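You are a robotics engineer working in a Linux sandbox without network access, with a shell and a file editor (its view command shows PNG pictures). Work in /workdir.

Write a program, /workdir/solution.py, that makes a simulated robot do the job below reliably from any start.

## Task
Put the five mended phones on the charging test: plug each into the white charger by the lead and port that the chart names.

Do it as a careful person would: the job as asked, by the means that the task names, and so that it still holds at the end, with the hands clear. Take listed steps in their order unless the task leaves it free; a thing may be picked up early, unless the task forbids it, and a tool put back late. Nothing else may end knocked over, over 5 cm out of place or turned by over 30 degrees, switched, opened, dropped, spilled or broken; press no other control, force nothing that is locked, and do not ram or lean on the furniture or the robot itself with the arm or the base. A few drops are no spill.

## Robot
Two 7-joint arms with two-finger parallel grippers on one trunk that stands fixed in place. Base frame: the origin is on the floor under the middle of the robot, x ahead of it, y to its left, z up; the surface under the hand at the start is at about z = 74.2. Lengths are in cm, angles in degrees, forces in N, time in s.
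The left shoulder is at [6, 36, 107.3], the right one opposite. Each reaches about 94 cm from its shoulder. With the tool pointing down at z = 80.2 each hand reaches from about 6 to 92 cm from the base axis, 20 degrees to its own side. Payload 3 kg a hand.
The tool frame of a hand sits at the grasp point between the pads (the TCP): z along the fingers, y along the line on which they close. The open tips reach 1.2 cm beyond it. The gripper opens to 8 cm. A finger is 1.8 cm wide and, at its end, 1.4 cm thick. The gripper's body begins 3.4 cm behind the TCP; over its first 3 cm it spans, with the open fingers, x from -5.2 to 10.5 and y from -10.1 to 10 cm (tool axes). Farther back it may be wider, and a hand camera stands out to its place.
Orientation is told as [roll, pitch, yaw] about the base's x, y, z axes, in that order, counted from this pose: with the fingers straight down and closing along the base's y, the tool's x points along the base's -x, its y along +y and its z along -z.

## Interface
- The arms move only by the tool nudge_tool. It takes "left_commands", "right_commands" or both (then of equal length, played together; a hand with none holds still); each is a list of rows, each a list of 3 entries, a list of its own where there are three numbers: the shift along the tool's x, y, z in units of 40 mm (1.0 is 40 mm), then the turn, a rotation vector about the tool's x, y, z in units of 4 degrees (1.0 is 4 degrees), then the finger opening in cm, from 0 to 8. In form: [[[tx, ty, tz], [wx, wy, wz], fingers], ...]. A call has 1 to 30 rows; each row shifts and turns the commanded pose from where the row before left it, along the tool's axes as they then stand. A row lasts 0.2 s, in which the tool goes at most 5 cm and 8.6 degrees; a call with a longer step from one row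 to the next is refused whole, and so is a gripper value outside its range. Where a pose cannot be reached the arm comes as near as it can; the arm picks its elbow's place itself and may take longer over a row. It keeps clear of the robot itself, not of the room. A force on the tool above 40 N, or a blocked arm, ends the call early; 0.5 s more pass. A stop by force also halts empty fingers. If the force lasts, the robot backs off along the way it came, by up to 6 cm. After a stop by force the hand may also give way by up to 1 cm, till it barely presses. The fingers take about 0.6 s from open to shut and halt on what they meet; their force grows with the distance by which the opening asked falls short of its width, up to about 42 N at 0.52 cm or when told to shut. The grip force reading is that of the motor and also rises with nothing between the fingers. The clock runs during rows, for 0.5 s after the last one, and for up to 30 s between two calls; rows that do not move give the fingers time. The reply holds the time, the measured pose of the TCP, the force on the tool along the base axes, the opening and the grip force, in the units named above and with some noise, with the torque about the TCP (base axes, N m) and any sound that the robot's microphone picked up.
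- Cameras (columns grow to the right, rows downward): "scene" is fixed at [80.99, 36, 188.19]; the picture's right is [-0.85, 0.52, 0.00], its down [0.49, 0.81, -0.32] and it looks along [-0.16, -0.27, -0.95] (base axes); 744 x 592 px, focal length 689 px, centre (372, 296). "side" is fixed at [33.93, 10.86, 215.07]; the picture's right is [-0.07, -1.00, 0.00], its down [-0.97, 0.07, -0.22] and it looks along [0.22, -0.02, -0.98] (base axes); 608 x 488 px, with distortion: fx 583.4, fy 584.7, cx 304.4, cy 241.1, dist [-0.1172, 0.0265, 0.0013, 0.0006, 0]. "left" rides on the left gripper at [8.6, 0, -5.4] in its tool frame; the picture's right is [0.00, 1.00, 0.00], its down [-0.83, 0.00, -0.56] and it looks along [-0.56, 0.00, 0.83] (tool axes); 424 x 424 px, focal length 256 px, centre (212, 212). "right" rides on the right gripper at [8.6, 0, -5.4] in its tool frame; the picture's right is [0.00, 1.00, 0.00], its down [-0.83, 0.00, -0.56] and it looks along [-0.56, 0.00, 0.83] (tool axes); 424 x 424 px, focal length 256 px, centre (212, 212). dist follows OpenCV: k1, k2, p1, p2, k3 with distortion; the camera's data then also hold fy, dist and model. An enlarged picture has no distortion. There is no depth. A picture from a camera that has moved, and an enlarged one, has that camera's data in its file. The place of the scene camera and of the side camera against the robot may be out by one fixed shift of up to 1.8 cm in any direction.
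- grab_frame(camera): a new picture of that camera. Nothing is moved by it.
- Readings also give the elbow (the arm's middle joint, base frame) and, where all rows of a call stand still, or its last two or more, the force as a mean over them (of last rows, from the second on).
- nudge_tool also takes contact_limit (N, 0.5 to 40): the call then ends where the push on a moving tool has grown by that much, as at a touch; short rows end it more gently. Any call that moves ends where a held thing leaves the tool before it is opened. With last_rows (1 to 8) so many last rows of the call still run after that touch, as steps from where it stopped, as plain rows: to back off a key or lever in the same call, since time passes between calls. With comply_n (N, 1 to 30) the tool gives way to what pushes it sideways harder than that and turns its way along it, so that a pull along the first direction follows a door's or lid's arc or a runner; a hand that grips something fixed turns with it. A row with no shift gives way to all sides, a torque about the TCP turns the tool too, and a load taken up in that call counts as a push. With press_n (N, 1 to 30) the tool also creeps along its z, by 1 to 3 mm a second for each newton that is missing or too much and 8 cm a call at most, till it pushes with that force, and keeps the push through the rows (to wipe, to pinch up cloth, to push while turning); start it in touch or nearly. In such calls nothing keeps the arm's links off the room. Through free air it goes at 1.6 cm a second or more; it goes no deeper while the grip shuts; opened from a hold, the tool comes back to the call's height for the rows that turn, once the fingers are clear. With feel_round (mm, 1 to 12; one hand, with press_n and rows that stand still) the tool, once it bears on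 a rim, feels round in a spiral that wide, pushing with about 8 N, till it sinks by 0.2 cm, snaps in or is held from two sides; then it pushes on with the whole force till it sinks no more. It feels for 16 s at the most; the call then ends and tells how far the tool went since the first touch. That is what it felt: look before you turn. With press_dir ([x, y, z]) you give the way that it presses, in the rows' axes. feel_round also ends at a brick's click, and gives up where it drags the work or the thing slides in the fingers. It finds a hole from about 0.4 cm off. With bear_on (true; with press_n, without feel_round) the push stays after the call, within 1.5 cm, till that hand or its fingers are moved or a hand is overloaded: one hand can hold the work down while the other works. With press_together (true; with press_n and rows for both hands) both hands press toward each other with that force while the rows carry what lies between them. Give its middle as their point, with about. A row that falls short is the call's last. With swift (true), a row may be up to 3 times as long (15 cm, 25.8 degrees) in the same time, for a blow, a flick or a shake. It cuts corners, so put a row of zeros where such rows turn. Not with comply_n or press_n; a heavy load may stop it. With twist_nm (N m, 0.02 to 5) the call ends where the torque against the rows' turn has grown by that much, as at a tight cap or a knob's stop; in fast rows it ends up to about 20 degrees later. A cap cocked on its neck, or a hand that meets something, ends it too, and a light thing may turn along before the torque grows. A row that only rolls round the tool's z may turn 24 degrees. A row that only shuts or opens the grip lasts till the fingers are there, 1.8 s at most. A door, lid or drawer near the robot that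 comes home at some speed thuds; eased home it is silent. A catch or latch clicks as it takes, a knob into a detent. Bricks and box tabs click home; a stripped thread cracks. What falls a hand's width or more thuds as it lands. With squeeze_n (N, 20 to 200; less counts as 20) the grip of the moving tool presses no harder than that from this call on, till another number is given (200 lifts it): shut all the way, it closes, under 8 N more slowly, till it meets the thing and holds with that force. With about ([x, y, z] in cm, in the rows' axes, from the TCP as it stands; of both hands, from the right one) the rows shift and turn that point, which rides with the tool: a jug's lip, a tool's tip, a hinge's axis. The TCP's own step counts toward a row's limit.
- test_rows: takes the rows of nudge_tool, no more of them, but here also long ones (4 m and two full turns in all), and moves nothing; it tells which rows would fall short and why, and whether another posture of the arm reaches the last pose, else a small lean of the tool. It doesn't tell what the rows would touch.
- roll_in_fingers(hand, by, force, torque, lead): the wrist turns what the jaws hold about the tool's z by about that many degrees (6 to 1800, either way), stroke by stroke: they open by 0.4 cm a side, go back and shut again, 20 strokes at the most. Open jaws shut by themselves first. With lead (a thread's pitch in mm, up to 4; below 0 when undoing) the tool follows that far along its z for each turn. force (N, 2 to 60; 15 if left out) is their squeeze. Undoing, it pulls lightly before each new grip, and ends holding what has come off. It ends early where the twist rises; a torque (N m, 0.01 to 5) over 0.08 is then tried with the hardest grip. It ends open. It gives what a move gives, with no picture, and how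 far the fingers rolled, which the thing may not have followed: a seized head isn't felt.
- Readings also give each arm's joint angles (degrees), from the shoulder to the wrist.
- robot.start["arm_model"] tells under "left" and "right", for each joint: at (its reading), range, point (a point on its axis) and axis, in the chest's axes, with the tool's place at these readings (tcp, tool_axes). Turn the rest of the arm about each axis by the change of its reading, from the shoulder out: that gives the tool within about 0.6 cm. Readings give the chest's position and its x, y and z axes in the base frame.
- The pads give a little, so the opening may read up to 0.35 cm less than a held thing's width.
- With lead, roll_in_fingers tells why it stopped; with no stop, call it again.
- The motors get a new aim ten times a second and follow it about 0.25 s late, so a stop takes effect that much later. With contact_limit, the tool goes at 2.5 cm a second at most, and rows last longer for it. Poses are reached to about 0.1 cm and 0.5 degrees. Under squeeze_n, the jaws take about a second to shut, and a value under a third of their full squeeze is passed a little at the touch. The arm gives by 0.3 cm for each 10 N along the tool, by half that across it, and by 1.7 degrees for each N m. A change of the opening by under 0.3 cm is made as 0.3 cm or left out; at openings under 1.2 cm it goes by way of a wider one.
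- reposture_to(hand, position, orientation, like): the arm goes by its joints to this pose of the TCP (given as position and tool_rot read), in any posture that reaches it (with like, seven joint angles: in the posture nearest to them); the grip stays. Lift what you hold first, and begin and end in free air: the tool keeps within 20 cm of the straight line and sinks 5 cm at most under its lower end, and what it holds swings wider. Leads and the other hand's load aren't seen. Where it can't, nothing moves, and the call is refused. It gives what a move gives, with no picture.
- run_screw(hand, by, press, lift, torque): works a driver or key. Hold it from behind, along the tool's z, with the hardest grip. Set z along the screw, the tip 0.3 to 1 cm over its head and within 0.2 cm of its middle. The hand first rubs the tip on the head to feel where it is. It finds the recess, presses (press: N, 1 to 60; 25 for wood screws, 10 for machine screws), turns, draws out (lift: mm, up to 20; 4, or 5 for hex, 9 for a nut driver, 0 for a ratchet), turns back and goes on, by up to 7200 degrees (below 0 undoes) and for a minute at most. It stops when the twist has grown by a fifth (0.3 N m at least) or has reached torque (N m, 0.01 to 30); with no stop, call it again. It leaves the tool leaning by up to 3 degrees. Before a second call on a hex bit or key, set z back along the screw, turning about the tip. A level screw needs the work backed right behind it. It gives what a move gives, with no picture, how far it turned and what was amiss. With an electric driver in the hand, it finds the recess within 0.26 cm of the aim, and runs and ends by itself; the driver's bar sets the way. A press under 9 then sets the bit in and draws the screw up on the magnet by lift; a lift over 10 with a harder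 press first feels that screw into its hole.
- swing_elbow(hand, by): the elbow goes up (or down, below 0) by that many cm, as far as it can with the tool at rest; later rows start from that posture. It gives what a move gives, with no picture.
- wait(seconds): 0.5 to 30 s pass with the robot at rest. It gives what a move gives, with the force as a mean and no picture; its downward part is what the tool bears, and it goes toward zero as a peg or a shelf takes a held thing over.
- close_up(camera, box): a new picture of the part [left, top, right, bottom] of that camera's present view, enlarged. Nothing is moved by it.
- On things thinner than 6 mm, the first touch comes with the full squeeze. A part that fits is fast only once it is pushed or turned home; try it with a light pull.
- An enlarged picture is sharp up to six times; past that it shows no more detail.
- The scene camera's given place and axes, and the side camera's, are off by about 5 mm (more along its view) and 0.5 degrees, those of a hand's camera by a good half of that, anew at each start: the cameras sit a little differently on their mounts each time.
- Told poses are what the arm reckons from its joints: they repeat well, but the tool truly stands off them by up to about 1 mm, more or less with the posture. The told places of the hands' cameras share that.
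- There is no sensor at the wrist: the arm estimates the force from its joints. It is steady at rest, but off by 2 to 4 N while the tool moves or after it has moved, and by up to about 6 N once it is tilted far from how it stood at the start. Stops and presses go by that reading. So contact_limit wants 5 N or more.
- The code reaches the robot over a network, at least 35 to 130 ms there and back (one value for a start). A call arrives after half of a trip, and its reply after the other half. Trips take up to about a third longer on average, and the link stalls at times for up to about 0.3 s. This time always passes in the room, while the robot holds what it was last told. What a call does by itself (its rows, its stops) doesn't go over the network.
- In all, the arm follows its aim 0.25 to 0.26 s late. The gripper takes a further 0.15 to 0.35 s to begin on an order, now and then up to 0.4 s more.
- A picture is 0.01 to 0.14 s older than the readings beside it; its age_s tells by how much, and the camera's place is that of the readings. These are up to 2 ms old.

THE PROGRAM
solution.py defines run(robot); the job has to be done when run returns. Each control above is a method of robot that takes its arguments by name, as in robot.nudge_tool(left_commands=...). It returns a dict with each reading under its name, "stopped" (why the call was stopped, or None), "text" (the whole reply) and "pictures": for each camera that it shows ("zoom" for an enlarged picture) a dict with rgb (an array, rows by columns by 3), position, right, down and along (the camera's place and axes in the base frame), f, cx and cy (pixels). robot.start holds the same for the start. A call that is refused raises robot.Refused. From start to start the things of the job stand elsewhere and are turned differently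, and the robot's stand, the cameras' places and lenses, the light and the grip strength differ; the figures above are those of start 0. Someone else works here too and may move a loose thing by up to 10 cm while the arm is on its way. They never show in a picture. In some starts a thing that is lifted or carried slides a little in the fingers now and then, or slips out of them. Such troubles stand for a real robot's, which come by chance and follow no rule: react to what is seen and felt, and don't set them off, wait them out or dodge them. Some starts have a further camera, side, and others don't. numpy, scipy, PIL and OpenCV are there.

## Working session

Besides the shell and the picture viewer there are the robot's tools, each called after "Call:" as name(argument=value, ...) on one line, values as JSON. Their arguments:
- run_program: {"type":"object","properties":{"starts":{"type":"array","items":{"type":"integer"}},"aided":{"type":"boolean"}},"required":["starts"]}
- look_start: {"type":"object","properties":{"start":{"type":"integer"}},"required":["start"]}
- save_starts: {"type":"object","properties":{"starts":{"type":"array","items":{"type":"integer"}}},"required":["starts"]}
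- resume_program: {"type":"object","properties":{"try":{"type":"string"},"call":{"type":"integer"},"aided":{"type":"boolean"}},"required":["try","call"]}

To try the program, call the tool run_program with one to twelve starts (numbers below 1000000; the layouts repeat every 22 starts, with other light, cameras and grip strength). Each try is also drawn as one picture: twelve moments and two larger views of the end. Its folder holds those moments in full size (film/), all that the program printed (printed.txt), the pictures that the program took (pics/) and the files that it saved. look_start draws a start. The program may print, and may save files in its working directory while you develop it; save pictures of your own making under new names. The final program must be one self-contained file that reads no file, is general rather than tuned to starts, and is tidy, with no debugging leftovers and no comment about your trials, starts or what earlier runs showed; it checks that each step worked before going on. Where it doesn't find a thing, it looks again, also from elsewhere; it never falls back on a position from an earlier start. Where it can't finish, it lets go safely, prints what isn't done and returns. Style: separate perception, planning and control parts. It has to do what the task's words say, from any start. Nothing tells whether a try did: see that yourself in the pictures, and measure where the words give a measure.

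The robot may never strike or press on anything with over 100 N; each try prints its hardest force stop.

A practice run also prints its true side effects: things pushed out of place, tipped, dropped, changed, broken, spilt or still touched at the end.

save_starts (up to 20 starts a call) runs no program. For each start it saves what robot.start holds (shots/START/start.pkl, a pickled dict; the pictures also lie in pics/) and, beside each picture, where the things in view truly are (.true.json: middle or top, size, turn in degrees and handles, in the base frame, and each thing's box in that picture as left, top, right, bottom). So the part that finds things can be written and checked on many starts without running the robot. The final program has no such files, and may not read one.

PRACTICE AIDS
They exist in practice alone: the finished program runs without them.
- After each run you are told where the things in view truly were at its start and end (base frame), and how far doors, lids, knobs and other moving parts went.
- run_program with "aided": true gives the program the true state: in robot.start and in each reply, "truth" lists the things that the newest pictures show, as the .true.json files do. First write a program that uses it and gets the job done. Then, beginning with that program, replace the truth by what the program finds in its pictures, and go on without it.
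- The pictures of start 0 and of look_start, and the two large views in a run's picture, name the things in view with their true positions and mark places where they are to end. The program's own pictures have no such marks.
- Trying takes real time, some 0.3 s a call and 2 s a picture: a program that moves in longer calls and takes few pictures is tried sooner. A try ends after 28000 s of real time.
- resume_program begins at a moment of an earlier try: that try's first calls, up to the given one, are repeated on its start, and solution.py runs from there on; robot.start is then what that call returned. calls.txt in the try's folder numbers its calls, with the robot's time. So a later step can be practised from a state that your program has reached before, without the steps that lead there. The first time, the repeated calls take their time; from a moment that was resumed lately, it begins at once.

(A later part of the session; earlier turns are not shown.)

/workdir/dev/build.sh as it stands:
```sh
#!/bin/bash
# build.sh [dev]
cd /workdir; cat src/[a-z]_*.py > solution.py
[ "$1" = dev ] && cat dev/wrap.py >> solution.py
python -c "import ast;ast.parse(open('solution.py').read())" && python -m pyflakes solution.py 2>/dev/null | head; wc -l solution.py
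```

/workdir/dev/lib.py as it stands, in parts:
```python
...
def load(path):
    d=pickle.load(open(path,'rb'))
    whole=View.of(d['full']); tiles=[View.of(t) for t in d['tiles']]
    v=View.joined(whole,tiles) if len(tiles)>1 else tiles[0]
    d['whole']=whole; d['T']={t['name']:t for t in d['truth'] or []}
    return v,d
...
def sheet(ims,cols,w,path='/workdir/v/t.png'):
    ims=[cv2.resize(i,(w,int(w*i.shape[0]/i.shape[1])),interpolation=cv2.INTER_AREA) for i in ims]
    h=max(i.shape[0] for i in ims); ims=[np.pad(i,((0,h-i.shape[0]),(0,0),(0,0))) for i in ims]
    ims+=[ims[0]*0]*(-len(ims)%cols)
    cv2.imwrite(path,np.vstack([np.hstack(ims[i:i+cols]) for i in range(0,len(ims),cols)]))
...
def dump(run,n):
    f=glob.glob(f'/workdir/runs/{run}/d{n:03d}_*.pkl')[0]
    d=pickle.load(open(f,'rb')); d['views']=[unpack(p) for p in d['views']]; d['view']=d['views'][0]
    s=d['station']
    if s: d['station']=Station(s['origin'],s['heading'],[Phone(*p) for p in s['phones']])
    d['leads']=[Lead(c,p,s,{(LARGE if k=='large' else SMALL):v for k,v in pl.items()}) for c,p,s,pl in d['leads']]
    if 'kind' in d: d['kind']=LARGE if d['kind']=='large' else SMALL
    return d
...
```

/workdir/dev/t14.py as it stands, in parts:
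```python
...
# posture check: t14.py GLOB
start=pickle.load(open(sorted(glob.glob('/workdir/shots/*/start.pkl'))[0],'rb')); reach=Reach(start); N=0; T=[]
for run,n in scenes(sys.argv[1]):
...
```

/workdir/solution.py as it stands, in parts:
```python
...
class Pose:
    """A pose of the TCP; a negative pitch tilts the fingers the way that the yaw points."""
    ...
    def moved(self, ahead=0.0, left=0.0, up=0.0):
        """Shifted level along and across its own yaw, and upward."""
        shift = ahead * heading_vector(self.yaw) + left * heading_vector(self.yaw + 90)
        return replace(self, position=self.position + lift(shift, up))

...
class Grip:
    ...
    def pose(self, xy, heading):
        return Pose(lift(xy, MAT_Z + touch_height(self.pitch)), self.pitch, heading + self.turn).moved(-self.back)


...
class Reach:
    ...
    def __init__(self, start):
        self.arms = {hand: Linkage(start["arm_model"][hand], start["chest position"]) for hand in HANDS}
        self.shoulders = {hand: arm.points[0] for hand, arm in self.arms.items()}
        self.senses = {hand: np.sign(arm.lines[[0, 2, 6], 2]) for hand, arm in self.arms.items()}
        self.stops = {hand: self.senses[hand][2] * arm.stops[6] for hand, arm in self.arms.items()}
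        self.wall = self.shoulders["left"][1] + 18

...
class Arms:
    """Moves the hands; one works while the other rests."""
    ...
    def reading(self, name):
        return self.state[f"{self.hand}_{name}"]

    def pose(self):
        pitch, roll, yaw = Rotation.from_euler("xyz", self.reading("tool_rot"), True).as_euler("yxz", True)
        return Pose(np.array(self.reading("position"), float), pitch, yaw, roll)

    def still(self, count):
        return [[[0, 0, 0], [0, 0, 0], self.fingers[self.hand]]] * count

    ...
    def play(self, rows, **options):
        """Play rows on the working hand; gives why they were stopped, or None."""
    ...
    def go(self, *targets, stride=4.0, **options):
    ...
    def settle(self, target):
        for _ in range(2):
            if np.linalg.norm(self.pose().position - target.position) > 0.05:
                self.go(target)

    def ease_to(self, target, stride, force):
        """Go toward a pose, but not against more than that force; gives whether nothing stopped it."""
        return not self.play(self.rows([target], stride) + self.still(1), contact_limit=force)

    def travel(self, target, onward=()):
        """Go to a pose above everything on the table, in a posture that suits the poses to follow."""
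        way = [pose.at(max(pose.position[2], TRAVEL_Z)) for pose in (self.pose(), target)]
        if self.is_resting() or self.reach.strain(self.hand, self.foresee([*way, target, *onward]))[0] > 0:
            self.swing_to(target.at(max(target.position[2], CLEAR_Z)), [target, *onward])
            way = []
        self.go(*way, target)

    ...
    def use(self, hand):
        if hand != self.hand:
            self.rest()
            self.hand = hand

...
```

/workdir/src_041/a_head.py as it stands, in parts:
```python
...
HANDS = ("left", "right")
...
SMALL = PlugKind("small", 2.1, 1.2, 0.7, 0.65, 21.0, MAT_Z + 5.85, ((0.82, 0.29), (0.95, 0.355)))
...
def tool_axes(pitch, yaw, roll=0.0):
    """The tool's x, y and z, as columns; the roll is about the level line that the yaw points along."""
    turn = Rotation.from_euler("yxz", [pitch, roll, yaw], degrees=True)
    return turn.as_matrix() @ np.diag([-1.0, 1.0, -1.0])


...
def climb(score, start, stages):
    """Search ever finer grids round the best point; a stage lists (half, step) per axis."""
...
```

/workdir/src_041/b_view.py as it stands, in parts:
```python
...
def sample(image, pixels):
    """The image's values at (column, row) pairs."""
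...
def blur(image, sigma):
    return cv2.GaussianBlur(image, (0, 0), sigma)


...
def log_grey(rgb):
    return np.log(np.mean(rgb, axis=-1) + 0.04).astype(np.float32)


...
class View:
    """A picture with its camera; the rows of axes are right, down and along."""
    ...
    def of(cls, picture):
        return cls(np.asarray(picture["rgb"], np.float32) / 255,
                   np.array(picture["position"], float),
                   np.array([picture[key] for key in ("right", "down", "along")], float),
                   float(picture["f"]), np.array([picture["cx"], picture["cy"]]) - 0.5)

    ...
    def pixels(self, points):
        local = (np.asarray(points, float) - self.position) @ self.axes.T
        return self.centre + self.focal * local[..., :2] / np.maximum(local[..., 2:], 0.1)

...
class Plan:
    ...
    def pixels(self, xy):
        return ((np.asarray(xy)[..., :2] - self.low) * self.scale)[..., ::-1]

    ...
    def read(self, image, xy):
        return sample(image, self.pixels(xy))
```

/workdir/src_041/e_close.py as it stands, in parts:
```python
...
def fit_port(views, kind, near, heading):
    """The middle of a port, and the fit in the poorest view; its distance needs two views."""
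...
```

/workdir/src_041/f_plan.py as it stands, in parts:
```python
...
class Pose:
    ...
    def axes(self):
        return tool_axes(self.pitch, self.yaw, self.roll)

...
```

```bash
cd /workdir && cat > dev/s6.py <<'E'
import re,sys,glob,numpy as np
N=r'(-?[\d.]+)'
rows=[]
for f in sorted(glob.glob(f'/workdir/runs/{sys.argv[1]}/log.txt')):
    for l in open(f):
        if 'STEP' in l and 'UNKINK' not in l and 'STICKS' not in l: w=l.split(); st=w[3][0]+w[4][0].upper()+w[5][0]
        if '  grip' in l: g=float(l.split()[-1]); op=float(l.split()[-2])
        if '  port' in l:
            m=re.search(rf'\[{N}, {N}, {N}\] (\w+) \[{N}, {N}, {N}\]',l); p=[float(m[i]) for i in (1,2,3)]; si=[float(m[i]) for i in (6,7)]
        if '  held' in l:
            m=re.search(rf'\[{N}, {N}\] up {N} roll {N} score {N}(?: true \[{N}, {N}\] up {N})?',l); h=[float(x) if x else np.nan for x in m.groups()]
        if '  seat' in l:
            m=re.search(rf'off \[{N}, {N}, {N}\] pushes (.*)',l); rows.append((f.split('/')[-2][-2:],st,g,op,p,si,h,[float(m[i]) for i in (1,2,3)],m[4]))
for r in rows:
    if r[1][1:] in sys.argv[2:]:
        print(r[0],r[1],f'{r[2]:.0f}N pz{r[4][2]:.2f} px{(r[4][0]+.8+2.5)%5-2.5-2:+.2f} held{r[6][0]:+.2f},{r[6][1]:+.2f} {r[6][2]:+.1f}/{r[6][3]:+.0f} tr{r[6][5]:+.2f},{r[6][6]:+.2f} {r[6][7]:+.0f} off{r[7][1]:+.2f},{r[7][2]:+.2f}',r[8])
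E
python dev/s6.py '041_*' Sr Sl | sort -k2.3,2.3 -s
```

```text
67 wSr 22N pz79.99 px-0.12 held+0.07,-0.08 +0.5/+0 tr-0.03,-0.15 +0 off+0.10,-0.10 0.98s
67 gSl 22N pz80.06 px-1.33 held-0.00,-0.01 +0.0/+0 tr-0.03,+0.00 +0 off-0.03,-0.05 0.30~ 0.29~
67 ySl 22N pz80.09 px-0.10 held-0.05,-0.13 +0.5/+0 tr-0.13,-0.11 +1 off-0.06,-0.08 1.01s
67 rSl 22N pz80.10 px-0.10 held-0.08,-0.07 +0.0/+0 tr-0.38,+0.08 +0 off-0.06,-0.11 0.88s
67 bSr 22N pz79.89 px+0.00 held+0.00,+0.00 -0.5/+0 tr+0.08,-0.07 +0 off+0.08,+0.11 1.89 1.23s
68 wSl 26N pz80.13 px+0.01 held+0.11,+0.00 +0.5/+0 tr-0.01,+0.02 +0 off-0.01,-0.05 1.16s
68 bSl 26N pz80.07 px+0.08 held+0.01,+0.03 -0.5/-2 tr+0.20,-0.05 +0 off-0.02,+0.00 1.45s
68 ySl 26N pz80.10 px+0.06 held+0.13,+0.05 -0.5/+0 tr-0.02,+0.07 -2 off-0.03,-0.04 1.17s
68 gSl 26N pz80.12 px-0.06 held+0.01,+0.04 +0.0/+2 tr+0.05,+0.02 +0 off+0.02,-0.13 1.08s
68 rSl 26N pz80.09 px+0.00 held+0.02,+0.05 +1.5/+2 tr+0.14,-0.01 +2 off-0.01,-0.08 1.34s
70 gSl 40N pz80.06 px-0.12 held+0.02,+0.07 -1.5/+0 tr+0.09,+0.04 -1 off-0.01,-0.03 1.19s
70 wSl 40N pz80.14 px-0.52 held-0.09,-0.10 +4.5/+0 tr+0.09,-0.20 +0 off-0.00,-0.18 1.45 0.89s~
70 rSr 40N pz79.98 px-0.06 held+0.04,+0.10 -2.0/+0 tr+0.09,+0.06 -2 off+0.04,+0.09 1.28s
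70 ySl 40N pz80.05 px-0.11 held+0.02,+0.05 +0.0/-2 tr+0.13,+0.06 +1 off-0.04,-0.03 1.22s
70 bSl 40N pz80.05 px-0.10 held+0.00,+0.01 +0.0/-2 tr+0.15,+0.02 +1 off-0.06,-0.05 1.68 1.25s
72 gSl 43N pz80.10 px-0.15 held+0.01,+0.02 -1.0/-2 tr+0.19,-0.06 +0 off-0.02,-0.04 1.26s
72 wSr 43N pz79.87 px+0.05 held+0.00,+0.01 +0.0/-3 tr+0.08,+0.09 +1 off-0.04,+0.06 1.33s
72 bSr 43N pz79.85 px+0.06 held+0.03,-0.07 -0.5/-2 tr+0.21,-0.05 +0 off-0.01,+0.06 2.07 1.46s
72 ySl 43N pz80.06 px-0.07 held+0.00,-0.13 -0.5/+2 tr+0.21,-0.25 +0 off-0.06,-0.02 1.30s
72 rSl 42N pz80.05 px-0.08 held+0.00,+0.00 -0.5/+0 tr+0.02,-0.06 +0 off-0.04,-0.00 1.26s
73 bSr 27N pz80.03 px-0.02 held+0.02,+0.04 -0.5/+0 tr+0.02,-0.01 +0 off+0.05,-0.08 1.23s
73 wSr 27N pz80.10 px-0.08 held-0.00,-0.14 +0.0/+0 tr+0.01,-0.22 +0 off+0.04,-0.13 1.04s
73 rSr 27N pz80.06 px-0.08 held+0.02,+0.19 -4.0/+0 tr+0.23,-0.02 -4 off+0.06,+0.04 1.39s
73 gSl 27N pz80.16 px-0.15 held-0.06,-0.01 -0.5/+0 tr+0.01,-0.11 +0 off-0.00,-0.07 1.16s
73 ySl 27N pz80.11 px-0.16 held+0.07,+0.03 -0.5/+0 tr+0.14,+0.00 +0 off-0.04,-0.10 1.08s
74 wSl 26N pz80.18 px+0.09 held+0.03,+0.07 +1.5/+0 tr+0.23,-0.01 +2 off-0.08,-0.04 1.36s
74 gSl 26N pz80.14 px+0.02 held+0.04,-0.03 +1.0/+2 tr-0.06,-0.02 +0 off-0.02,-0.11 1.12s
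74 bSl 26N pz80.13 px+0.05 held+0.03,+0.08 +1.5/+2 tr+0.14,-0.03 +2 off-0.06,-0.08 1.37s
74 rSl 26N pz80.15 px+0.02 held+0.00,+0.01 +0.0/+0 tr-0.10,-0.07 +0 off+0.00,-0.05 1.23s
74 ySl 26N pz80.12 px+0.07 held+0.02,+0.04 -1.0/+2 tr+0.15,-0.14 +0 off-0.08,-0.15 1.22s
75 gSr 38N pz79.93 px+0.03 held+0.06,+0.03 -1.0/+0 tr+0.33,-0.06 -1 off+0.08,+0.01 1.46s
75 bSr 38N pz79.92 px-0.04 held+0.00,+0.00 +0.0/+0 tr+0.03,+0.00 +0 off+0.04,-0.03 1.16s
75 rSr 38N pz79.93 px+0.03 held-0.05,-0.12 -1.0/-2 tr+0.20,-0.20 +0 off+0.12,-0.13 1.22s
75 wSl 38N pz80.10 px-0.12 held-0.00,-0.01 -0.5/+2 tr-0.03,+0.00 +0 off-0.08,-0.09 1.68 1.48
75 wSl 38N pz80.12 px-0.17 held-0.11,-0.01 +3.0/+0 tr-0.12,+0.09 +3 off+0.03,-0.10 1.55 0.96s
75 ySl 38N pz80.06 px-0.17 held-0.02,-0.20 +0.5/+2 tr+0.14,-0.20 +0 off+0.02,-0.18 1.08s
77 gSl 31N pz80.06 px+0.00 held-0.09,-0.08 -0.5/-2 tr+0.01,-0.08 +0 off-0.07,-0.08 1.19s
77 bSr 30N pz79.98 px-0.07 held+0.03,+0.07 +2.5/+2 tr+0.30,-0.01 +4 off-0.01,-0.59 0.67~ 0.67~
77 bSr 30N pz79.97 px-0.07 held+0.10,+0.38 -4.5/-3 tr-1.06,-0.18 +31 off-0.05,-0.20 0.58~ 0.58~
77 bSr 30N pz79.96 px-0.02 held+0.11,+0.41 -4.5/-3 tr-1.02,-0.14 +31 off-0.03,-0.18 0.62 0.62~
77 rSr 31N pz79.99 px-0.06 held+0.04,-0.04 +2.0/+0 tr+0.06,-0.04 +0 off+0.14,-0.13 1.65 0.68~
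77 wSr 31N pz80.01 px+0.03 held+0.02,+0.05 -0.5/+2 tr+0.12,-0.03 +0 off-0.08,-0.37 1.44 1.22
77 bSr 31N pz79.99 px-0.07 held+0.20,+0.35 -1.5/-10 tr+0.28,+0.15 +0 off+0.12,-0.06 1.70 1.73 1.72 1.69 1.66
77 bSr 31N pz79.97 px+0.03 held+0.05,+0.12 -1.5/-2 tr+0.18,+0.08 -2 off-0.08,+0.05 1.95 1.31s
77 rSr 31N pz79.99 px-0.06 held+0.05,-0.02 +3.0/+0 tr-0.02,-0.01 +2 off-0.08,-0.38 1.70 0.66~
77 ySl 31N pz80.03 px-0.01 held+0.05,+0.12 -0.5/-2 tr+0.23,+0.14 +0 off-0.00,-0.00 1.37s
77 wSl 31N pz80.09 px+0.03 held+0.06,+0.01 -1.0/+0 tr+0.16,+0.03 -1 off-0.07,+0.02 1.41s
78 gSr 26N pz79.88 px+0.03 held-0.03,-0.06 +0.0/-2 tr-0.00,-0.06 +0 off+0.04,+0.01 1.23s
78 bSr 26N pz79.87 px+0.01 held+0.05,-0.00 +1.5/+0 tr+0.18,-0.01 +0 off+0.01,+0.05 1.81 1.11s
78 wSl 26N pz80.12 px-0.19 held+0.06,+0.01 +0.0/+0 tr+0.19,-0.05 +0 off-0.05,-0.12 1.06s
78 rSr 26N pz79.90 px-0.04 held-0.01,+0.09 -1.5/+0 tr+0.13,-0.03 -1 off+0.07,-0.15 1.28s
78 ySl 27N pz80.07 px-0.09 held+0.02,-0.08 +0.0/-2 tr+0.20,-0.11 +0 off-0.05,-0.22 0.99s
79 gSl 26N pz80.12 px-0.13 held+0.01,+0.02 +1.0/+2 tr+0.02,+0.02 +1 off-0.06,-0.08 1.11s
79 bSr 26N pz80.00 px-0.10 held+0.00,+0.01 -0.5/+0 tr+0.05,+0.01 -1 off-0.01,+0.06 1.13s
79 wSl 26N pz80.11 px+0.05 held+0.02,+0.05 -0.5/+2 tr+0.11,-0.02 +0 off-0.07,-0.01 1.38s
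79 rSr 26N pz80.00 px-0.05 held-0.00,-0.01 +0.0/-2 tr-0.04,+0.01 +0 off-0.03,+0.07 1.72 1.69 1.12s
79 ySl 26N pz80.06 px-0.02 held+0.04,+0.08 +1.0/+2 tr+0.20,+0.05 +2 off-0.11,+0.07 1.71 1.32s
82 gSl 32N pz80.05 px+0.06 held-0.03,-0.08 +1.5/-2 tr+0.16,-0.21 +2 off+0.06,-0.18 1.38s
82 rSl 32N pz80.05 px+0.04 held+0.02,+0.05 -0.5/+0 tr+0.09,+0.06 +0 off+0.02,-0.01 1.34s
82 bSl 33N pz80.07 px-0.04 held+0.00,+0.00 +3.0/-2 tr-0.03,+0.00 +4 off+0.06,-0.19 1.76 1.84 1.75 1.43 1.06s
82 wSl 33N pz80.12 px+0.01 held+0.04,-0.03 +1.0/+0 tr+0.16,-0.09 +2 off+0.09,-0.09 1.90 1.92 1.90 1.34s
82 ySl 33N pz80.04 px+0.05 held-0.01,-0.03 -0.5/+2 tr+0.08,-0.11 +0 off-0.00,-0.10 1.30s
```

```bash
cd /workdir && dev/build.sh >/dev/null && cat >> solution.py <<'E'


def run(robot):
    arms=Arms(robot)
    for hand,places in (('right',[(75,-16),(75,-8),(75,6),(70,14),(80,-11),(66,-6)]),('left',[(75,14),(75,0),(70,-8),(80,24)])):
        arms.use(hand); arms.fingers[hand]=1.0
        for x,y in places:
            seated=Pose(np.array([x-1.6,y,86.0]),-15.0,0.0)
            arms.travel(seated.moved(-5),[seated])
            near=seated.moved(-2.6)
            arms.go(arms.pose().moved(up=1.0), near.moved(up=1.0), near, stride=1.0)
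            o=[]
            def dev(p): q=arms.pose(); return ','.join(f'{v:+.2f}' for v in (q.position-p.position))+f'|{q.pitch+15:+.1f}'
            o.append(dev(near))
            for left,up in ((0,0),(0,.14)):
                aim=seated.moved(0,left,up); before=aim.moved(-1.15)
                arms.go(before,stride=.5); arms.settle(before); o.append('b'+dev(before))
                arms.ease_to(before.moved(.5),.084,21); o.append('c'+dev(before.moved(.5)))
                arms.go(arms.pose().moved(-.5),stride=.3)
            print(hand[0],x,y,' '.join(o))
E
```

```text
(no output)
```

Call:
run_program(starts=[77])

```text
start 77: the program ran to its end; ended at 173 s after 115 calls; force stops 0; side effects: none; picture: runs/042_start77/film.png
truly, at the start (base frame, cm): green lead middle [64.7, 26.8, 74.4]; large green plug middle [63.2, 16.4, 74.6], turned -176.0 degrees; oval green plug middle [67.5, 16.7, 74.5], turned -176.0 degrees; red lead middle [50.8, 20.3, 74.2]; large red plug middle [47.6, 10.3, 74.4], turned 175.0 degrees; small red plug middle [52.0, 10.0, 74.3], turned 175.0 degrees; yellow lead middle [62.3, -0.7, 74.4]; large yellow plug middle [60.1, 9.6, 74.6], turned 0.0 degrees; oval yellow plug middle [64.5, 9.5, 74.5], turned 0.0 degrees; white lead middle [54.2, -21.8, 74.3]; large white plug middle [54.2, -11.4, 74.6], turned -12.0 degrees; small white plug middle [58.5, -12.4, 74.5], turned -12.0 degrees; blue lead middle [77.3, -28.0, 74.4]; large blue plug middle [70.3, -20.2, 74.6], turned 30.0 degrees; oval blue plug middle [74.1, -18.1, 74.5], turned 30.0 degrees; mended phone middle [82.5, 14.2, 80.0], turned -90.0 degrees
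truly, at the end (base frame, cm): green lead middle [64.7, 26.8, 74.4]; large green plug middle [63.2, 16.4, 74.6], turned -176.0 degrees; oval green plug middle [67.5, 16.7, 74.5], turned -176.0 degrees; red lead middle [50.8, 20.3, 74.2]; large red plug middle [47.6, 10.3, 74.4], turned 175.0 degrees; small red plug middle [52.0, 10.0, 74.3], turned 175.0 degrees; yellow lead middle [62.3, -0.7, 74.4]; large yellow plug middle [60.1, 9.6, 74.6], turned 0.0 degrees; oval yellow plug middle [64.5, 9.5, 74.5], turned 0.0 degrees; white lead middle [54.2, -21.8, 74.3]; large white plug middle [54.2, -11.4, 74.6], turned -12.0 degrees; small white plug middle [58.5, -12.4, 74.5], turned -12.0 degrees; blue lead middle [77.3, -28.0, 74.4]; large blue plug middle [70.3, -20.2, 74.6], turned 30.0 degrees; oval blue plug middle [74.1, -18.1, 74.5], turned 30.0 degrees; mended phone middle [82.5, 14.2, 80.0], turned -90.0 degrees
r 75 -16 -0.01,-0.02,+0.04|+0.0 b+0.03,-0.02,+0.03|+0.0 c+0.02,+0.02,-0.06|+0.0 b-0.02,+0.05,+0.04|-0.0 c-0.07,-0.08,+0.04|+0.1
r 75 -8 -0.00,+0.06,+0.00|-0.0 b-0.02,+0.03,+0.02|+0.1 c-0.01,-0.01,+0.02|-0.0 b-0.03,-0.06,+0.00|-0.0 c+0.05,+0.04,-0.03|-0.2
r 75 6 +0.02,+0.04,-0.04|+0.2 b+0.01,+0.04,+0.03|-0.5 c+0.04,-0.03,-0.05|+0.1 b+0.00,+0.02,+0.02|+0.1 c-0.03,+0.09,+0.05|-0.3
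r 70 14 -0.09,-0.04,-0.01|+0.4 b-0.09,-0.03,+0.01|-0.2 c+0.01,-0.02,-0.03|+0.3 b+0.09,+0.05,-0.06|+0.3 c-0.07,-0.04,+0.08|-0.0
r 80 -11 +0.03,-0.01,-0.03|-0.0 b+0.05,-0.04,-0.02|+0.2 c-0.06,+0.10,+0.03|-0.4 b+0.02,-0.02,+0.00|-0.0 c-0.04,-0.01,+0.07|-0.0
r 66 -6 -0.04,-0.04,+0.07|+0.1 b-0.00,+0.02,+0.04|-0.4 c+0.01,+0.03,-0.05|-0.0 b+0.03,+0.01,-0.02|-0.0 c-0.03,-0.03,+0.01|+0.2
l 75 14 +0.02,+0.03,+0.06|-0.0 b+0.03,-0.04,-0.03|-0.0 c+0.05,+0.02,-0.01|-0.1 b+0.02,-0.06,+0.00|-0.1 c-0.07,+0.01,+0.04|-0.1
l 75 0 +0.01,-0.02,-0.02|-0.0 b-0.09,+0.00,-0.04|+0.2 c-0.02,+0.04,-0.03|-0.4 b-0.02,+0.00,-0.10|-0.0 c+0.03,+0.03,+0.07|-0.0
l 70 -8 -0.02,-0.06,+0.00|-0.1 b-0.02,+0.08,+0.04|+0.3 c+0.03,-0.08,+0.00|-0.1 b+0.03,+0.04,-0.03|-0.1 c+0.00,-0.08,+0.05|+0.3
l 80 24 -0.00,+0.05,+0.07|-0.2 b+0.01,-0.03,+0.01|+0.2 c+0.01,+0.00,-0.02|+0.2 b+0.00,+0.04,-0.02|-0.2 c-0.02,-0.04,-0.04|-0.4
```

```bash
cd /workdir && dev/build.sh >/dev/null && cat >> solution.py <<'E'


def run(robot):
    arms=Arms(robot)
    for hand,places in (('right',[(75,-16)]),('left',[(75,14)])):
        arms.use(hand); arms.fingers[hand]=1.0
        for x,y in places:
            seated=Pose(np.array([x-1.6,y,86.0]),-15.0,0.0)
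            arms.travel(seated.moved(-9),[seated])
            p0=arms.pose(); tot=0
            for name,step,n,opt in (('still',0,2,{}),('.02',.02,1,{}),('.1',.1,1,{}),('.5/6',.5,6,{}),('.5/6cl',.5,6,dict(contact_limit=21)),('-.5',-.5,1,{})):
                o=[]
                for k in range(6):
                    sh=np.array([step/n,0,0])@seated.axes
                    arms.play([[(sh/4).tolist(),[0,0,0],1.0]]*n+arms.still(1),**opt); tot+=step
                    q=arms.pose(); o.append(','.join(f'{v*100:+.0f}' for v in q.position-p0.position-(tot,0,0))+f'|{q.pitch+15:+.1f}')
                print(hand[0],name,'  '.join(o))
E
```

```text
(no output)
```

Call:
run_program(starts=[77])

```text
start 77: the program ran to its end; ended at 114 s after 78 calls; force stops 0; side effects: none; picture: runs/043_start77/film.png
truly, at the start (base frame, cm): green lead middle [64.7, 26.8, 74.4]; large green plug middle [63.2, 16.4, 74.6], turned -176.0 degrees; oval green plug middle [67.5, 16.7, 74.5], turned -176.0 degrees; red lead middle [50.8, 20.3, 74.2]; large red plug middle [47.6, 10.3, 74.4], turned 175.0 degrees; small red plug middle [52.0, 10.0, 74.3], turned 175.0 degrees; yellow lead middle [62.3, -0.7, 74.4]; large yellow plug middle [60.1, 9.6, 74.6], turned 0.0 degrees; oval yellow plug middle [64.5, 9.5, 74.5], turned 0.0 degrees; white lead middle [54.2, -21.8, 74.3]; large white plug middle [54.2, -11.4, 74.6], turned -12.0 degrees; small white plug middle [58.5, -12.4, 74.5], turned -12.0 degrees; blue lead middle [77.3, -28.0, 74.4]; large blue plug middle [70.3, -20.2, 74.6], turned 30.0 degrees; oval blue plug middle [74.1, -18.1, 74.5], turned 30.0 degrees; mended phone middle [82.5, 14.2, 80.0], turned -90.0 degrees
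truly, at the end (base frame, cm): green lead middle [64.7, 26.8, 74.4]; large green plug middle [63.2, 16.4, 74.6], turned -176.0 degrees; oval green plug middle [67.5, 16.7, 74.5], turned -176.0 degrees; red lead middle [50.8, 20.3, 74.2]; large red plug middle [47.6, 10.3, 74.4], turned 175.0 degrees; small red plug middle [52.0, 10.0, 74.3], turned 175.0 degrees; yellow lead middle [62.3, -0.7, 74.4]; large yellow plug middle [60.1, 9.6, 74.6], turned 0.0 degrees; oval yellow plug middle [64.5, 9.5, 74.5], turned 0.0 degrees; white lead middle [54.2, -21.8, 74.3]; large white plug middle [54.2, -11.4, 74.6], turned -12.0 degrees; small white plug middle [58.5, -12.4, 74.5], turned -12.0 degrees; blue lead middle [77.3, -28.0, 74.4]; large blue plug middle [70.3, -20.2, 74.6], turned 30.0 degrees; oval blue plug middle [74.1, -18.1, 74.5], turned 30.0 degrees; mended phone middle [82.5, 14.2, 80.0], turned -90.0 degrees
r still +0,-1,+1|-0.2  +0,-1,+1|-0.2  +0,-1,+1|-0.2  +0,-1,+1|-0.2  +0,-1,+1|-0.2  +0,-1,+1|-0.2
r .02 +7,-3,+2|-0.2  +5,-3,+2|-0.2  +3,-2,+2|-0.2  +1,-2,+2|-0.2  -1,-2,+2|-0.2  +7,-8,+2|-0.2
r .1 +10,+1,+1|-0.1  +10,-4,+1|-0.1  +8,-8,+3|-0.1  +10,-1,-1|-0.2  +11,-4,+0|-0.2  +9,-7,+0|-0.2
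r .5/6 +2,-8,+0|-0.1  +14,+0,+1|-0.2  +6,-6,-4|-0.1  +3,-5,+1|-0.1  +3,-3,-2|-0.2  +3,+1,+2|-0.1
r .5/6cl +3,+3,+1|-0.1  +1,-3,+2|-0.1  -2,-4,+10|-0.2  +1,-4,+4|-0.1  +1,+2,+7|-0.1  -2,+0,+8|-0.2
r -.5 +2,-5,+6|-0.2  -4,-1,+5|-0.2  +3,+3,+14|-0.2  +1,+1,+7|-0.2  +7,-2,+7|-0.2  +9,-4,+5|-0.2
l still +0,+2,+1|-0.2  +0,+2,+1|-0.2  +0,+2,+1|-0.2  +0,+2,+1|-0.2  +0,+2,+1|-0.2  +0,+2,+1|-0.2
l .02 -2,+2,+1|-0.2  +4,-2,+0|-0.2  +2,-2,+0|-0.2  +2,+1,-4|-0.2  -0,+1,-4|-0.2  -2,+1,-4|-0.2
l .1 +1,+7,-5|-0.2  +8,+3,-8|-0.2  +10,+0,-8|-0.2  +11,+5,-7|-0.2  +10,+3,-7|-0.2  +10,-2,-8|-0.2
l .5/6 +8,+6,-4|-0.2  +2,+1,-15|-0.2  +5,+0,-4|-0.2  +6,+8,-3|-0.2  +5,+0,-4|-0.2  +5,+5,-4|-0.2
l .5/6cl +3,+2,-4|-0.2  +2,+6,+1|-0.2  +3,+0,+0|-0.2  +6,+3,-1|-0.2  +1,+2,+2|-0.2  +4,+7,+3|-0.2
l -.5 +3,+7,-1|-0.3  +3,+3,-1|-0.3  +3,+6,+7|-0.3  +6,+1,+8|-0.3  +9,+11,+5|-0.3  +1,+3,+2|-0.3
```

```bash
cd /workdir; grep -E "^(57[6-9]|58[0-3]) " runs/041_start77/calls.txt; cat > dev/exp_probe.py <<'E'


def run(robot):
    st=dict(robot.wait(seconds=.5)); import pickle,glob
    st['arm_model']=MODEL
    class R:
        start=st; Refused=robot.Refused
        def __getattr__(s,n): return getattr(robot,n)
    arms=Arms(R()); arms.hand='right'; arms.fingers['right']=0.0; arms.reach.wall=99
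    p=arms.pose(); print(p)
    seated=replace(p.moved(2.6),position=np.array(SEATED))
    def tru():
        r=robot.grab_frame(camera='right')
        t=[t for t in r['truth'] if NAME in t['name'] and 'plug' in t['name'] and 'large' not in t['name']]
        return t and (t[0]['centre'],t[0]['tilt'],t[0]['yaw'])
    def step(d):
        arms.play([[(np.array(d)@seated.axes/4).tolist(),[0,0,0],0.0]]+arms.still(3))
    for up in UPS:
        aim=seated.moved(0,0,up); arms.go(aim.moved(-1.0),stride=.5)
        f0=np.array(arms.reading('force')); o=[]; cmd=-1.0
        for k in range(14):
            step([.12,0,0]); cmd+=.12
            q=arms.pose().position-aim.position; f=np.array(arms.reading('force'))-f0
            if cmd>-.8: o.append(f"{q[0]+.65:.2f},{q[2]:+.2f}:{-f[0]:.0f},{f[2]:+.0f}"+'s'*('snap' in arms.heard))
            if -f[0]>FMAX: break
        print(f'up{up:+.2f}',' '.join(o),tru())
        if 'snap' in arms.heard or q[0]+.65>.4: break
        step([-(cmd+1.0),0,0])
E
python - <<'E'
import pickle,glob
s=pickle.load(open(sorted(glob.glob('/workdir/shots/*/start.pkl'))[0],'rb'))
open('/workdir/dev/model.py','w').write('MODEL='+repr(s['arm_model'])+'\n')
E
dev/build.sh >/dev/null; cat dev/model.py dev/exp_probe.py >> solution.py; echo "SEATED=[74.57,-8.41,81.10]; NAME='white'; UPS=[-.25,-.18,-.11,-.04,.03,.1]; FMAX=14" >> solution.py
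```

```text
576 1233.5 s close_up
577 1233.8 s close_up
578 1236.0 s nudge_tool
579 1236.2 s close_up
580 1237.6 s nudge_tool
581 1238.6 s nudge_tool
582 1243.4 s nudge_tool
583 1247.6 s nudge_tool
```

Call:
resume_program(try="041_start77", call=579, aided=true)

```text
start 77: the program ran to its end; ended at 1315 s after 62 calls; force stops 0; side effects: ct white lead b is still touched; picture: runs/044_start77/film.png
truly, at the start (base frame, cm): green lead middle [64.7, 26.8, 74.4]; large green plug middle [63.2, 16.4, 74.6], turned -176.0 degrees; oval green plug middle [67.5, 16.7, 74.5], turned -176.0 degrees; red lead middle [50.8, 20.3, 74.2]; large red plug middle [47.6, 10.3, 74.4], turned 175.0 degrees; small red plug middle [52.0, 10.0, 74.3], turned 175.0 degrees; yellow lead middle [62.3, -0.7, 74.4]; large yellow plug middle [60.1, 9.6, 74.6], turned 0.0 degrees; oval yellow plug middle [64.5, 9.5, 74.5], turned 0.0 degrees; white lead middle [54.2, -21.8, 74.3]; large white plug middle [54.2, -11.4, 74.6], turned -12.0 degrees; small white plug middle [58.5, -12.4, 74.5], turned -12.0 degrees; blue lead middle [77.3, -28.0, 74.4]; large blue plug middle [70.3, -20.2, 74.6], turned 30.0 degrees; oval blue plug middle [74.1, -18.1, 74.5], turned 30.0 degrees; mended phone middle [82.5, 14.2, 80.0], turned -90.0 degrees
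truly, at the end (base frame, cm): green lead middle [63.3, 9.8, 76.5]; large green plug middle [69.8, 2.6, 76.4], turned -90.0 degrees; oval green plug middle [75.4, 14.2, 80.0], turned -90.0 degrees; red lead middle [53.7, -0.5, 75.0]; large red plug middle [69.7, -4.6, 76.4], turned -90.0 degrees; small red plug middle [44.8, 12.3, 74.3], turned 23.0 degrees; yellow lead middle [54.5, 2.0, 74.6]; large yellow plug middle [69.8, 6.2, 76.4], turned -90.0 degrees; oval yellow plug middle [46.7, -11.9, 74.3], turned 161.0 degrees; white lead middle [63.0, -10.2, 76.3]; large white plug middle [69.7, -8.2, 76.4], turned -90.0 degrees; small white plug middle [74.5, -8.5, 80.2], turned -90.0 degrees; blue lead middle [54.8, -0.3, 75.3]; large blue plug middle [69.7, -1.0, 76.4], turned -90.0 degrees; oval blue plug middle [40.0, -4.1, 74.6], turned -98.0 degrees; mended phone middle [82.0, -8.6, 80.1], turned -90.0 degrees
Pose(position=array([71.97, -8.43, 81.1 ]), pitch=np.float64(-15.308888584246255), yaw=np.float64(0.2279456097506017), roll=np.float64(1.9290875467128317))
up-0.25 -0.09,-0.01:-1,+1 -0.08,-0.01:2,+1 -0.08,-0.01:9,+3 -0.07,-0.01:12,+4 -0.07,-0.03:14,+4 -0.04,-0.14:17,+4 ([74.8, -8.4, 79.6], 92, -90.0)
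up-0.18 -0.09,+0.00:-0,+0 -0.05,-0.01:3,+2 -0.05,-0.01:6,+2 -0.05,-0.03:10,+3 -0.04,-0.03:11,+3 -0.04,-0.03:14,+3 -0.02,-0.07:19,+4 ([74.8, -8.4, 79.8], 93, -90.0)
up-0.11 -0.08,-0.03:-2,-0 -0.03,-0.03:1,-1 -0.03,-0.03:6,+1 -0.03,-0.04:9,+2 -0.01,-0.03:12,+2 0.00,-0.05:16,+3 ([74.8, -8.4, 79.9], 94, -90.0)
up-0.04 -0.18,-0.06:0,+0 -0.08,-0.03:3,-0 -0.02,-0.05:6,+1 -0.01,-0.07:9,+1 -0.01,-0.09:13,+2 -0.01,-0.10:16,+2 ([74.9, -8.4, 79.9], 95, -89.0)
up+0.03 -0.09,+0.01:2,+2 0.00,+0.01:4,+1 0.01,+0.01:8,+2 0.01,+0.00:12,+3 0.01,-0.01:15,+4 ([74.8, -8.4, 80.1], 95, -89.0)
up+0.10 -0.20,+0.03:-0,-0 -0.05,+0.04:-0,-0 -0.01,+0.04:3,+1 -0.01,+0.04:6,+2 -0.01,+0.04:10,+3 0.00,+0.04:12,+4 0.00,+0.03:16,+5 ([74.9, -8.4, 80.2], 95, -90.0)
```

```bash
cd /workdir && grep ORDERS runs/041_*/log.txt | sed -E 's/.*start([0-9]+).*cam/\1/' ; OMP_NUM_THREADS=1 python - <<'E'
exec(open('/workdir/dev/lib.py').read())
ims=[]
for n in (72,48,92):
    d=dump('041_start77',n); v=d['view']; s=d['state']; im=np.ascontiguousarray(np.clip(v.rgb*255,0,255).astype(np.uint8)[...,::-1])
    p=np.array(s['right_position']); port,_=fit_port([v],SMALL,d['near'],0.0)
    print(n,p,s['right_tool_rot'],port,v.position,v.rgb.shape)
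    for q in (port+[0,0,.3],port-[0,0,.3]): cv2.circle(im,tuple(int(round(c)) for c in v.pixels(q)),2,(0,0,255),-1)
    for a in (-.6,.6):
        for x in (1.62,-.48): cv2.circle(im,tuple(int(round(c)) for c in v.pixels(p+[x,a,-.75])),2,(0,255,255),-1)
    ims.append(np.ascontiguousarray(im[::-1,::-1]))
sheet(ims,3,440)
E
```

```text
67 [[-0.2, 0.13, -0.12], [0.03, -0.02, 0.0]]
68 [[-0.17, -0.08, -0.22], [0.08, 0.09, -0.12]]
70 [[-0.08, -0.05, 1.08], [-0.25, -0.01, 0.1]]
72 [[-0.16, 0.01, 0.34], [0.01, -0.15, 0.04]]
73 [[-0.13, 0.24, -0.14], [0.02, 0.02, -0.6]]
74 [[-0.03, 0.05, -0.42], [0.11, 0.04, 0.68]]
75 [[0.04, -0.17, 0.04], [-0.25, 0.06, 0.8]]
77 [[-0.09, -0.21, -0.14], [0.22, 0.1, -0.0]]
78 [[0.04, 0.1, 0.02], [-0.04, -0.02, -0.78]]
79 [[0.14, 0.15, -0.8], [-0.18, -0.18, -0.4]]
82 [[0.05, 0.14, 0.1], [0.11, -0.34, 0.44]]
83 [[-0.28, -0.05, -0.06], [0.14, 0.06, 0.0]]
72 [71.99 -8.47 81.09] [2.0, -15.3, -0.3] [76.23276698 -8.41080978 80.01359164] [62.28369489 -8.2523121  84.02339939] (424, 424, 3)
48 [ 71.94 -16.07  81.04] [1.9, -12.2, -0.1] [ 76.12806894 -16.03765848  79.98125446] [ 62.39760507 -15.93202009  84.48950323] (424, 424, 3)
92 [71.94  6.78 81.16] [0.1, -12.1, 0.2] [76.14233775  6.80290641 79.99319861] [62.40829108  7.08019001 84.65251122] (424, 424, 3)
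```

View /workdir/v/t.png

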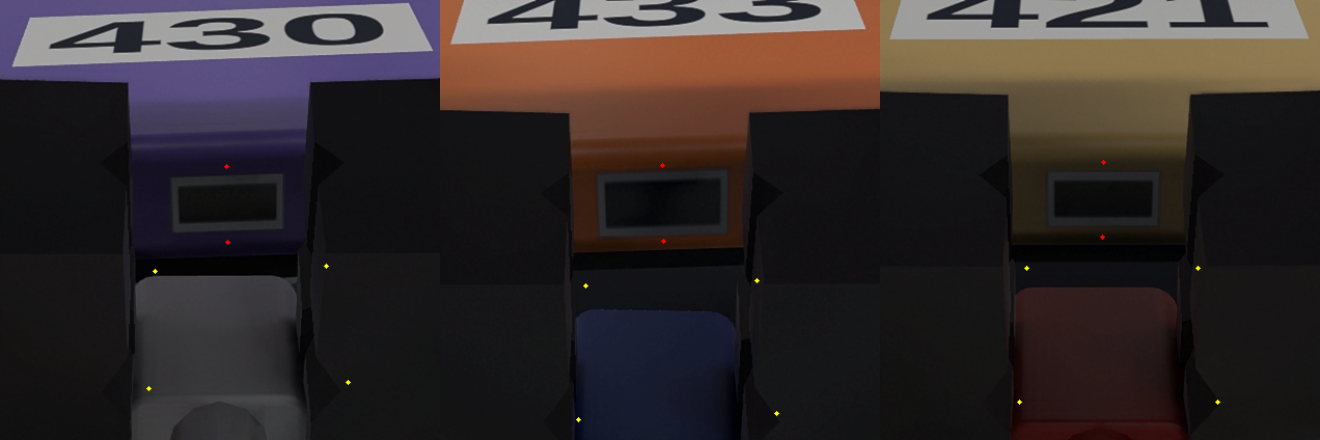

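```bash
cd /workdir && cat > dev/t16.py <<'E'
exec(open('/workdir/dev/lib.py').read())
import re
def gap_mid(view,opening):
    grey=blur(log_grey(view.rgb),1.0); xs=np.linspace(-.75,.5,12)
    def sc(t):
        out=[]
        for side in (-1,1):
            y=t[:,:1]+side*t[:,1:2]
            P=lambda g: np.stack(np.broadcast_arrays(xs[None],y-side*g,-.538),-1)
            out.append(np.tanh(1.5*(sample(grey,view.pixels(P(.02)))-sample(grey,view.pixels(P(-.02))))).mean(1))
        return np.mean(out,0)
    return climb(sc,[0,opening/2],[[(.3,.01),(.12,.01)]])
for run in sorted(glob.glob(f'/workdir/runs/{sys.argv[1]}')):
    o={'left':[],'right':[]}
    for f in sorted(glob.glob(run+'/d*_held.pkl')):
        d=dump(run.split('/')[-1],int(f.split('/')[-1][1:4])); op=d['state'][d['hand']+'_opening']
        r=[gap_mid(v,op) for v in d['views']]
        o[d['hand']].append(d['kind'].name[0]+'/'.join(f'{t[0]*100:+.0f}' for t,s in r)+('' if min(s for t,s in r)>.5 else '?'))
    print(run[-2:],'L',' '.join(o['left']),'| R',' '.join(o['right']))
E
OMP_NUM_THREADS=1 python dev/t16.py '041_*'
```

```text
67 L l+0/+0 l+0/+0 s+0/+0 s+0/+1? s+0/+0 | R l+0/+0 l+0/+0 l+0/+0 s+0/+1? s+0/+0
68 L l+0/+0 l+0/+0 l+0/+2 l+0/+2 s-1/+0? s+0/-1? s-1/-1? s-1/-1? s-1/+0? | R l+1/+2? l+1/+2
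70 L l+1/+0 l+1/+0 l+1/+1 s+1/+1 s+1/+0 s+1/+0 s+1/+0 | R l-1/-1 l-1/-1 s-2/-2
72 L l+0/-1 l+0/+0 l+0/+0 l+0/+0 s-1/-1 s+0/-1? s-1/-1 | R l+0/+0 l+0/+0 s+0/+0? s+0/+0
73 L l+0/+0 l+2/+0 s+0/+0 s+0/+1? | R l+2/+2 l+1/+0 l+0/+2 s+1/+1 s+1/+0? s+1/+1?
74 L l+0/+2? l+1/+2 l+0/+2? l+1/+2? l+1/+2? s+0/+2? s+1/+0? s+0/+1? s+0/+1? s+0/+2? | R 
75 L l+1/+1? s+1/+1? s+2/+1? s+1/+2 | R l-2/-2 l-2/-2 l-2/-2 l-2/-2 s-2/-2 s-2/-2 s-2/-2
77 L l+0/+0 l+0/+0 l+0/+0 s+0/+0 s+0/+0? s+0/+0 | R l+1/+2 l+1/+2 l+2/+2 s+2/+2 s+2/+2 s+2/+2 s+2/+2 s+2/+2 s+2/+2? s+2/+2 s+2/+2 s+2/+2
78 L l+1/+1? l+1/+1? s+1/+1? s+1/+2? | R l+1/+3? l+1/+1? l+1/+3? s+1/+0? s+0/+1? s+0/+1?
79 L l+2/+3 l+2/+3 l+3/+3 s+2/+1 s+2/+1? s+2/+1? | R l-1/+0 l+0/+0 s-1/+0 s-1/-1
82 L l+1/+1 l+1/+1 l+1/+1 l+1/+1 s+1/+1 s+1/+2 s+0/+1 s+1/+1? s+1/+2? | R l+1/+1
83 L l-1/-1 l-1/-1 l-1/-1 l-1/-1 | R 
```

```bash
cd /workdir && OMP_NUM_THREADS=1 python - <<'E'
exec(open('/workdir/dev/lib.py').read())
for run,ns in (('041_start77',(72,71,48,92,62,41,42,43)),):
  for n in ns:
    d=dump(run,n); v=d['view']; s=d['state']; h=d['hand']
    if abs(v.position[2])<30: print(n,'tool',v.position); continue
    p=np.array(s[h+'_position']); pitch,roll,yaw=Rotation.from_euler('xyz',s[h+'_tool_rot'],True).as_euler('yxz',True); A=tool_axes(pitch,yaw,roll)
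    print(n,h,s[h+'_tool_rot'],((v.position-p)@A).round(3),(v.axes@A).round(4).tolist(),v.centre.round(1),round(v.focal,1))
for f in sorted(glob.glob('/workdir/shots/*/start.pkl'))[:4]:
    s=pickle.load(open(f,'rb'))
    for h in HANDS:
        v=View.of(s['pictures'][h]); p=np.array(s[h+'_position']); A=tool_axes(0,0)
        print(f[-14:-10],h,s[h+'_tool_rot'],((v.position-p)@A).round(3),(v.axes@A).round(4).tolist(),v.centre,v.focal)
E
```

```text
72 right [2.0, -15.3, -0.3] [ 8.589  0.355 -5.382] [[0.0015, 1.0, -0.0], [-0.8266, 0.0012, -0.5628], [-0.5628, 0.0009, 0.8266]] [ 246.8 -459.8] 1509.4
71 tool [ 8.51727  0.22    -5.45618]
48 right [1.9, -12.2, -0.1] [ 8.598  0.3   -5.381] [[0.0007, 1.0, 0.0003], [-0.8266, 0.0008, -0.5629], [-0.5629, 0.0003, 0.8266]] [ 246.8 -489.3] 1509.4
92 right [0.1, -12.1, 0.2] [ 8.587  0.343 -5.412] [[-0.0001, 1.0, 0.0008], [-0.827, 0.0005, -0.5622], [-0.5622, -0.0008, 0.827]] [ 246.8 -471.6] 1509.4
62 right [0.3, -14.9, 0.0] [ 8.589  0.338 -5.385] [[0.0015, 1.0, 0.0004], [-0.8264, 0.0014, -0.5631], [-0.5632, 0.0006, 0.8263]] [ 235.1 -536.4] 1509.4
41 left [0.3, -15.1, 0.3] [ 8.805 -0.071 -5.423] [[0.0005, 1.0, 0.0004], [-0.8273, 0.0007, -0.5619], [-0.5618, -0.0001, 0.8273]] [ 211.5 -554.1] 1509.4
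42 tool [ 8.852385 -0.09     -5.397844]
43 left [-2.5, -15.4, 0.5] [ 8.744 -0.113 -5.432] [[0.0009, 1.0, 0.0008], [-0.8268, 0.0013, -0.5624], [-0.5625, -0.0002, 0.8268]] [ 205.6 -459.8] 1509.4
ts/0 left [0.0, 0.0, 0.0] [ 8.61  0.05 -5.44] [[-0.0008, 1.0, 0.0001], [-0.8277, -0.0006, -0.5612], [-0.5612, -0.0005, 0.8277]] [211.5 211.5] 256.3
ts/0 right [0.0, 0.0, 0.0] [ 8.69 -0.02 -5.37] [[-0.0002, 1.0, 0.0], [-0.8273, -0.0002, -0.5618], [-0.5618, -0.0001, 0.8273]] [211.5 211.5] 256.3
ts/1 left [0.1, 0.2, 0.2] [ 8.62 -0.05 -5.46] [[0.0042, 1.0, -0.0013], [-0.828, 0.0027, -0.5608], [-0.5608, 0.0034, 0.828]] [211.5 211.5] 256.3
ts/1 right [0.0, 0.0, 0.0] [ 8.57 -0.05 -5.35] [[0.0006, 1.0, -0.0002], [-0.8265, 0.0004, -0.5629], [-0.5629, 0.0005, 0.8265]] [211.5 211.5] 256.3
s/10 left [0.0, 0.0, 0.0] [ 8.59 -0.04 -5.45] [[-0.0015, 1.0, 0.0001], [-0.8279, -0.0012, -0.5609], [-0.5609, -0.0009, 0.8279]] [211.5 211.5] 256.3
s/10 right [0.0, 0.1, 0.0] [ 8.46  0.05 -5.2 ] [[-0.0014, 1.0, -0.0001], [-0.8278, -0.0012, -0.5611], [-0.5611, -0.0006, 0.8278]] [211.5 211.5] 256.3
s/11 left [0.0, 0.0, 0.0] [ 8.55  0.03 -5.49] [[0.0001, 1.0, 0.001], [-0.8266, 0.0006, -0.5627], [-0.5627, -0.0008, 0.8266]] [211.5 211.5] 256.3
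s/11 right [0.0, 0.0, 0.0] [ 8.65  0.05 -5.34] [[0.0005, 1.0, 0.002], [-0.8267, 0.0015, -0.5627], [-0.5627, -0.0014, 0.8267]] [211.5 211.5] 256.3
```

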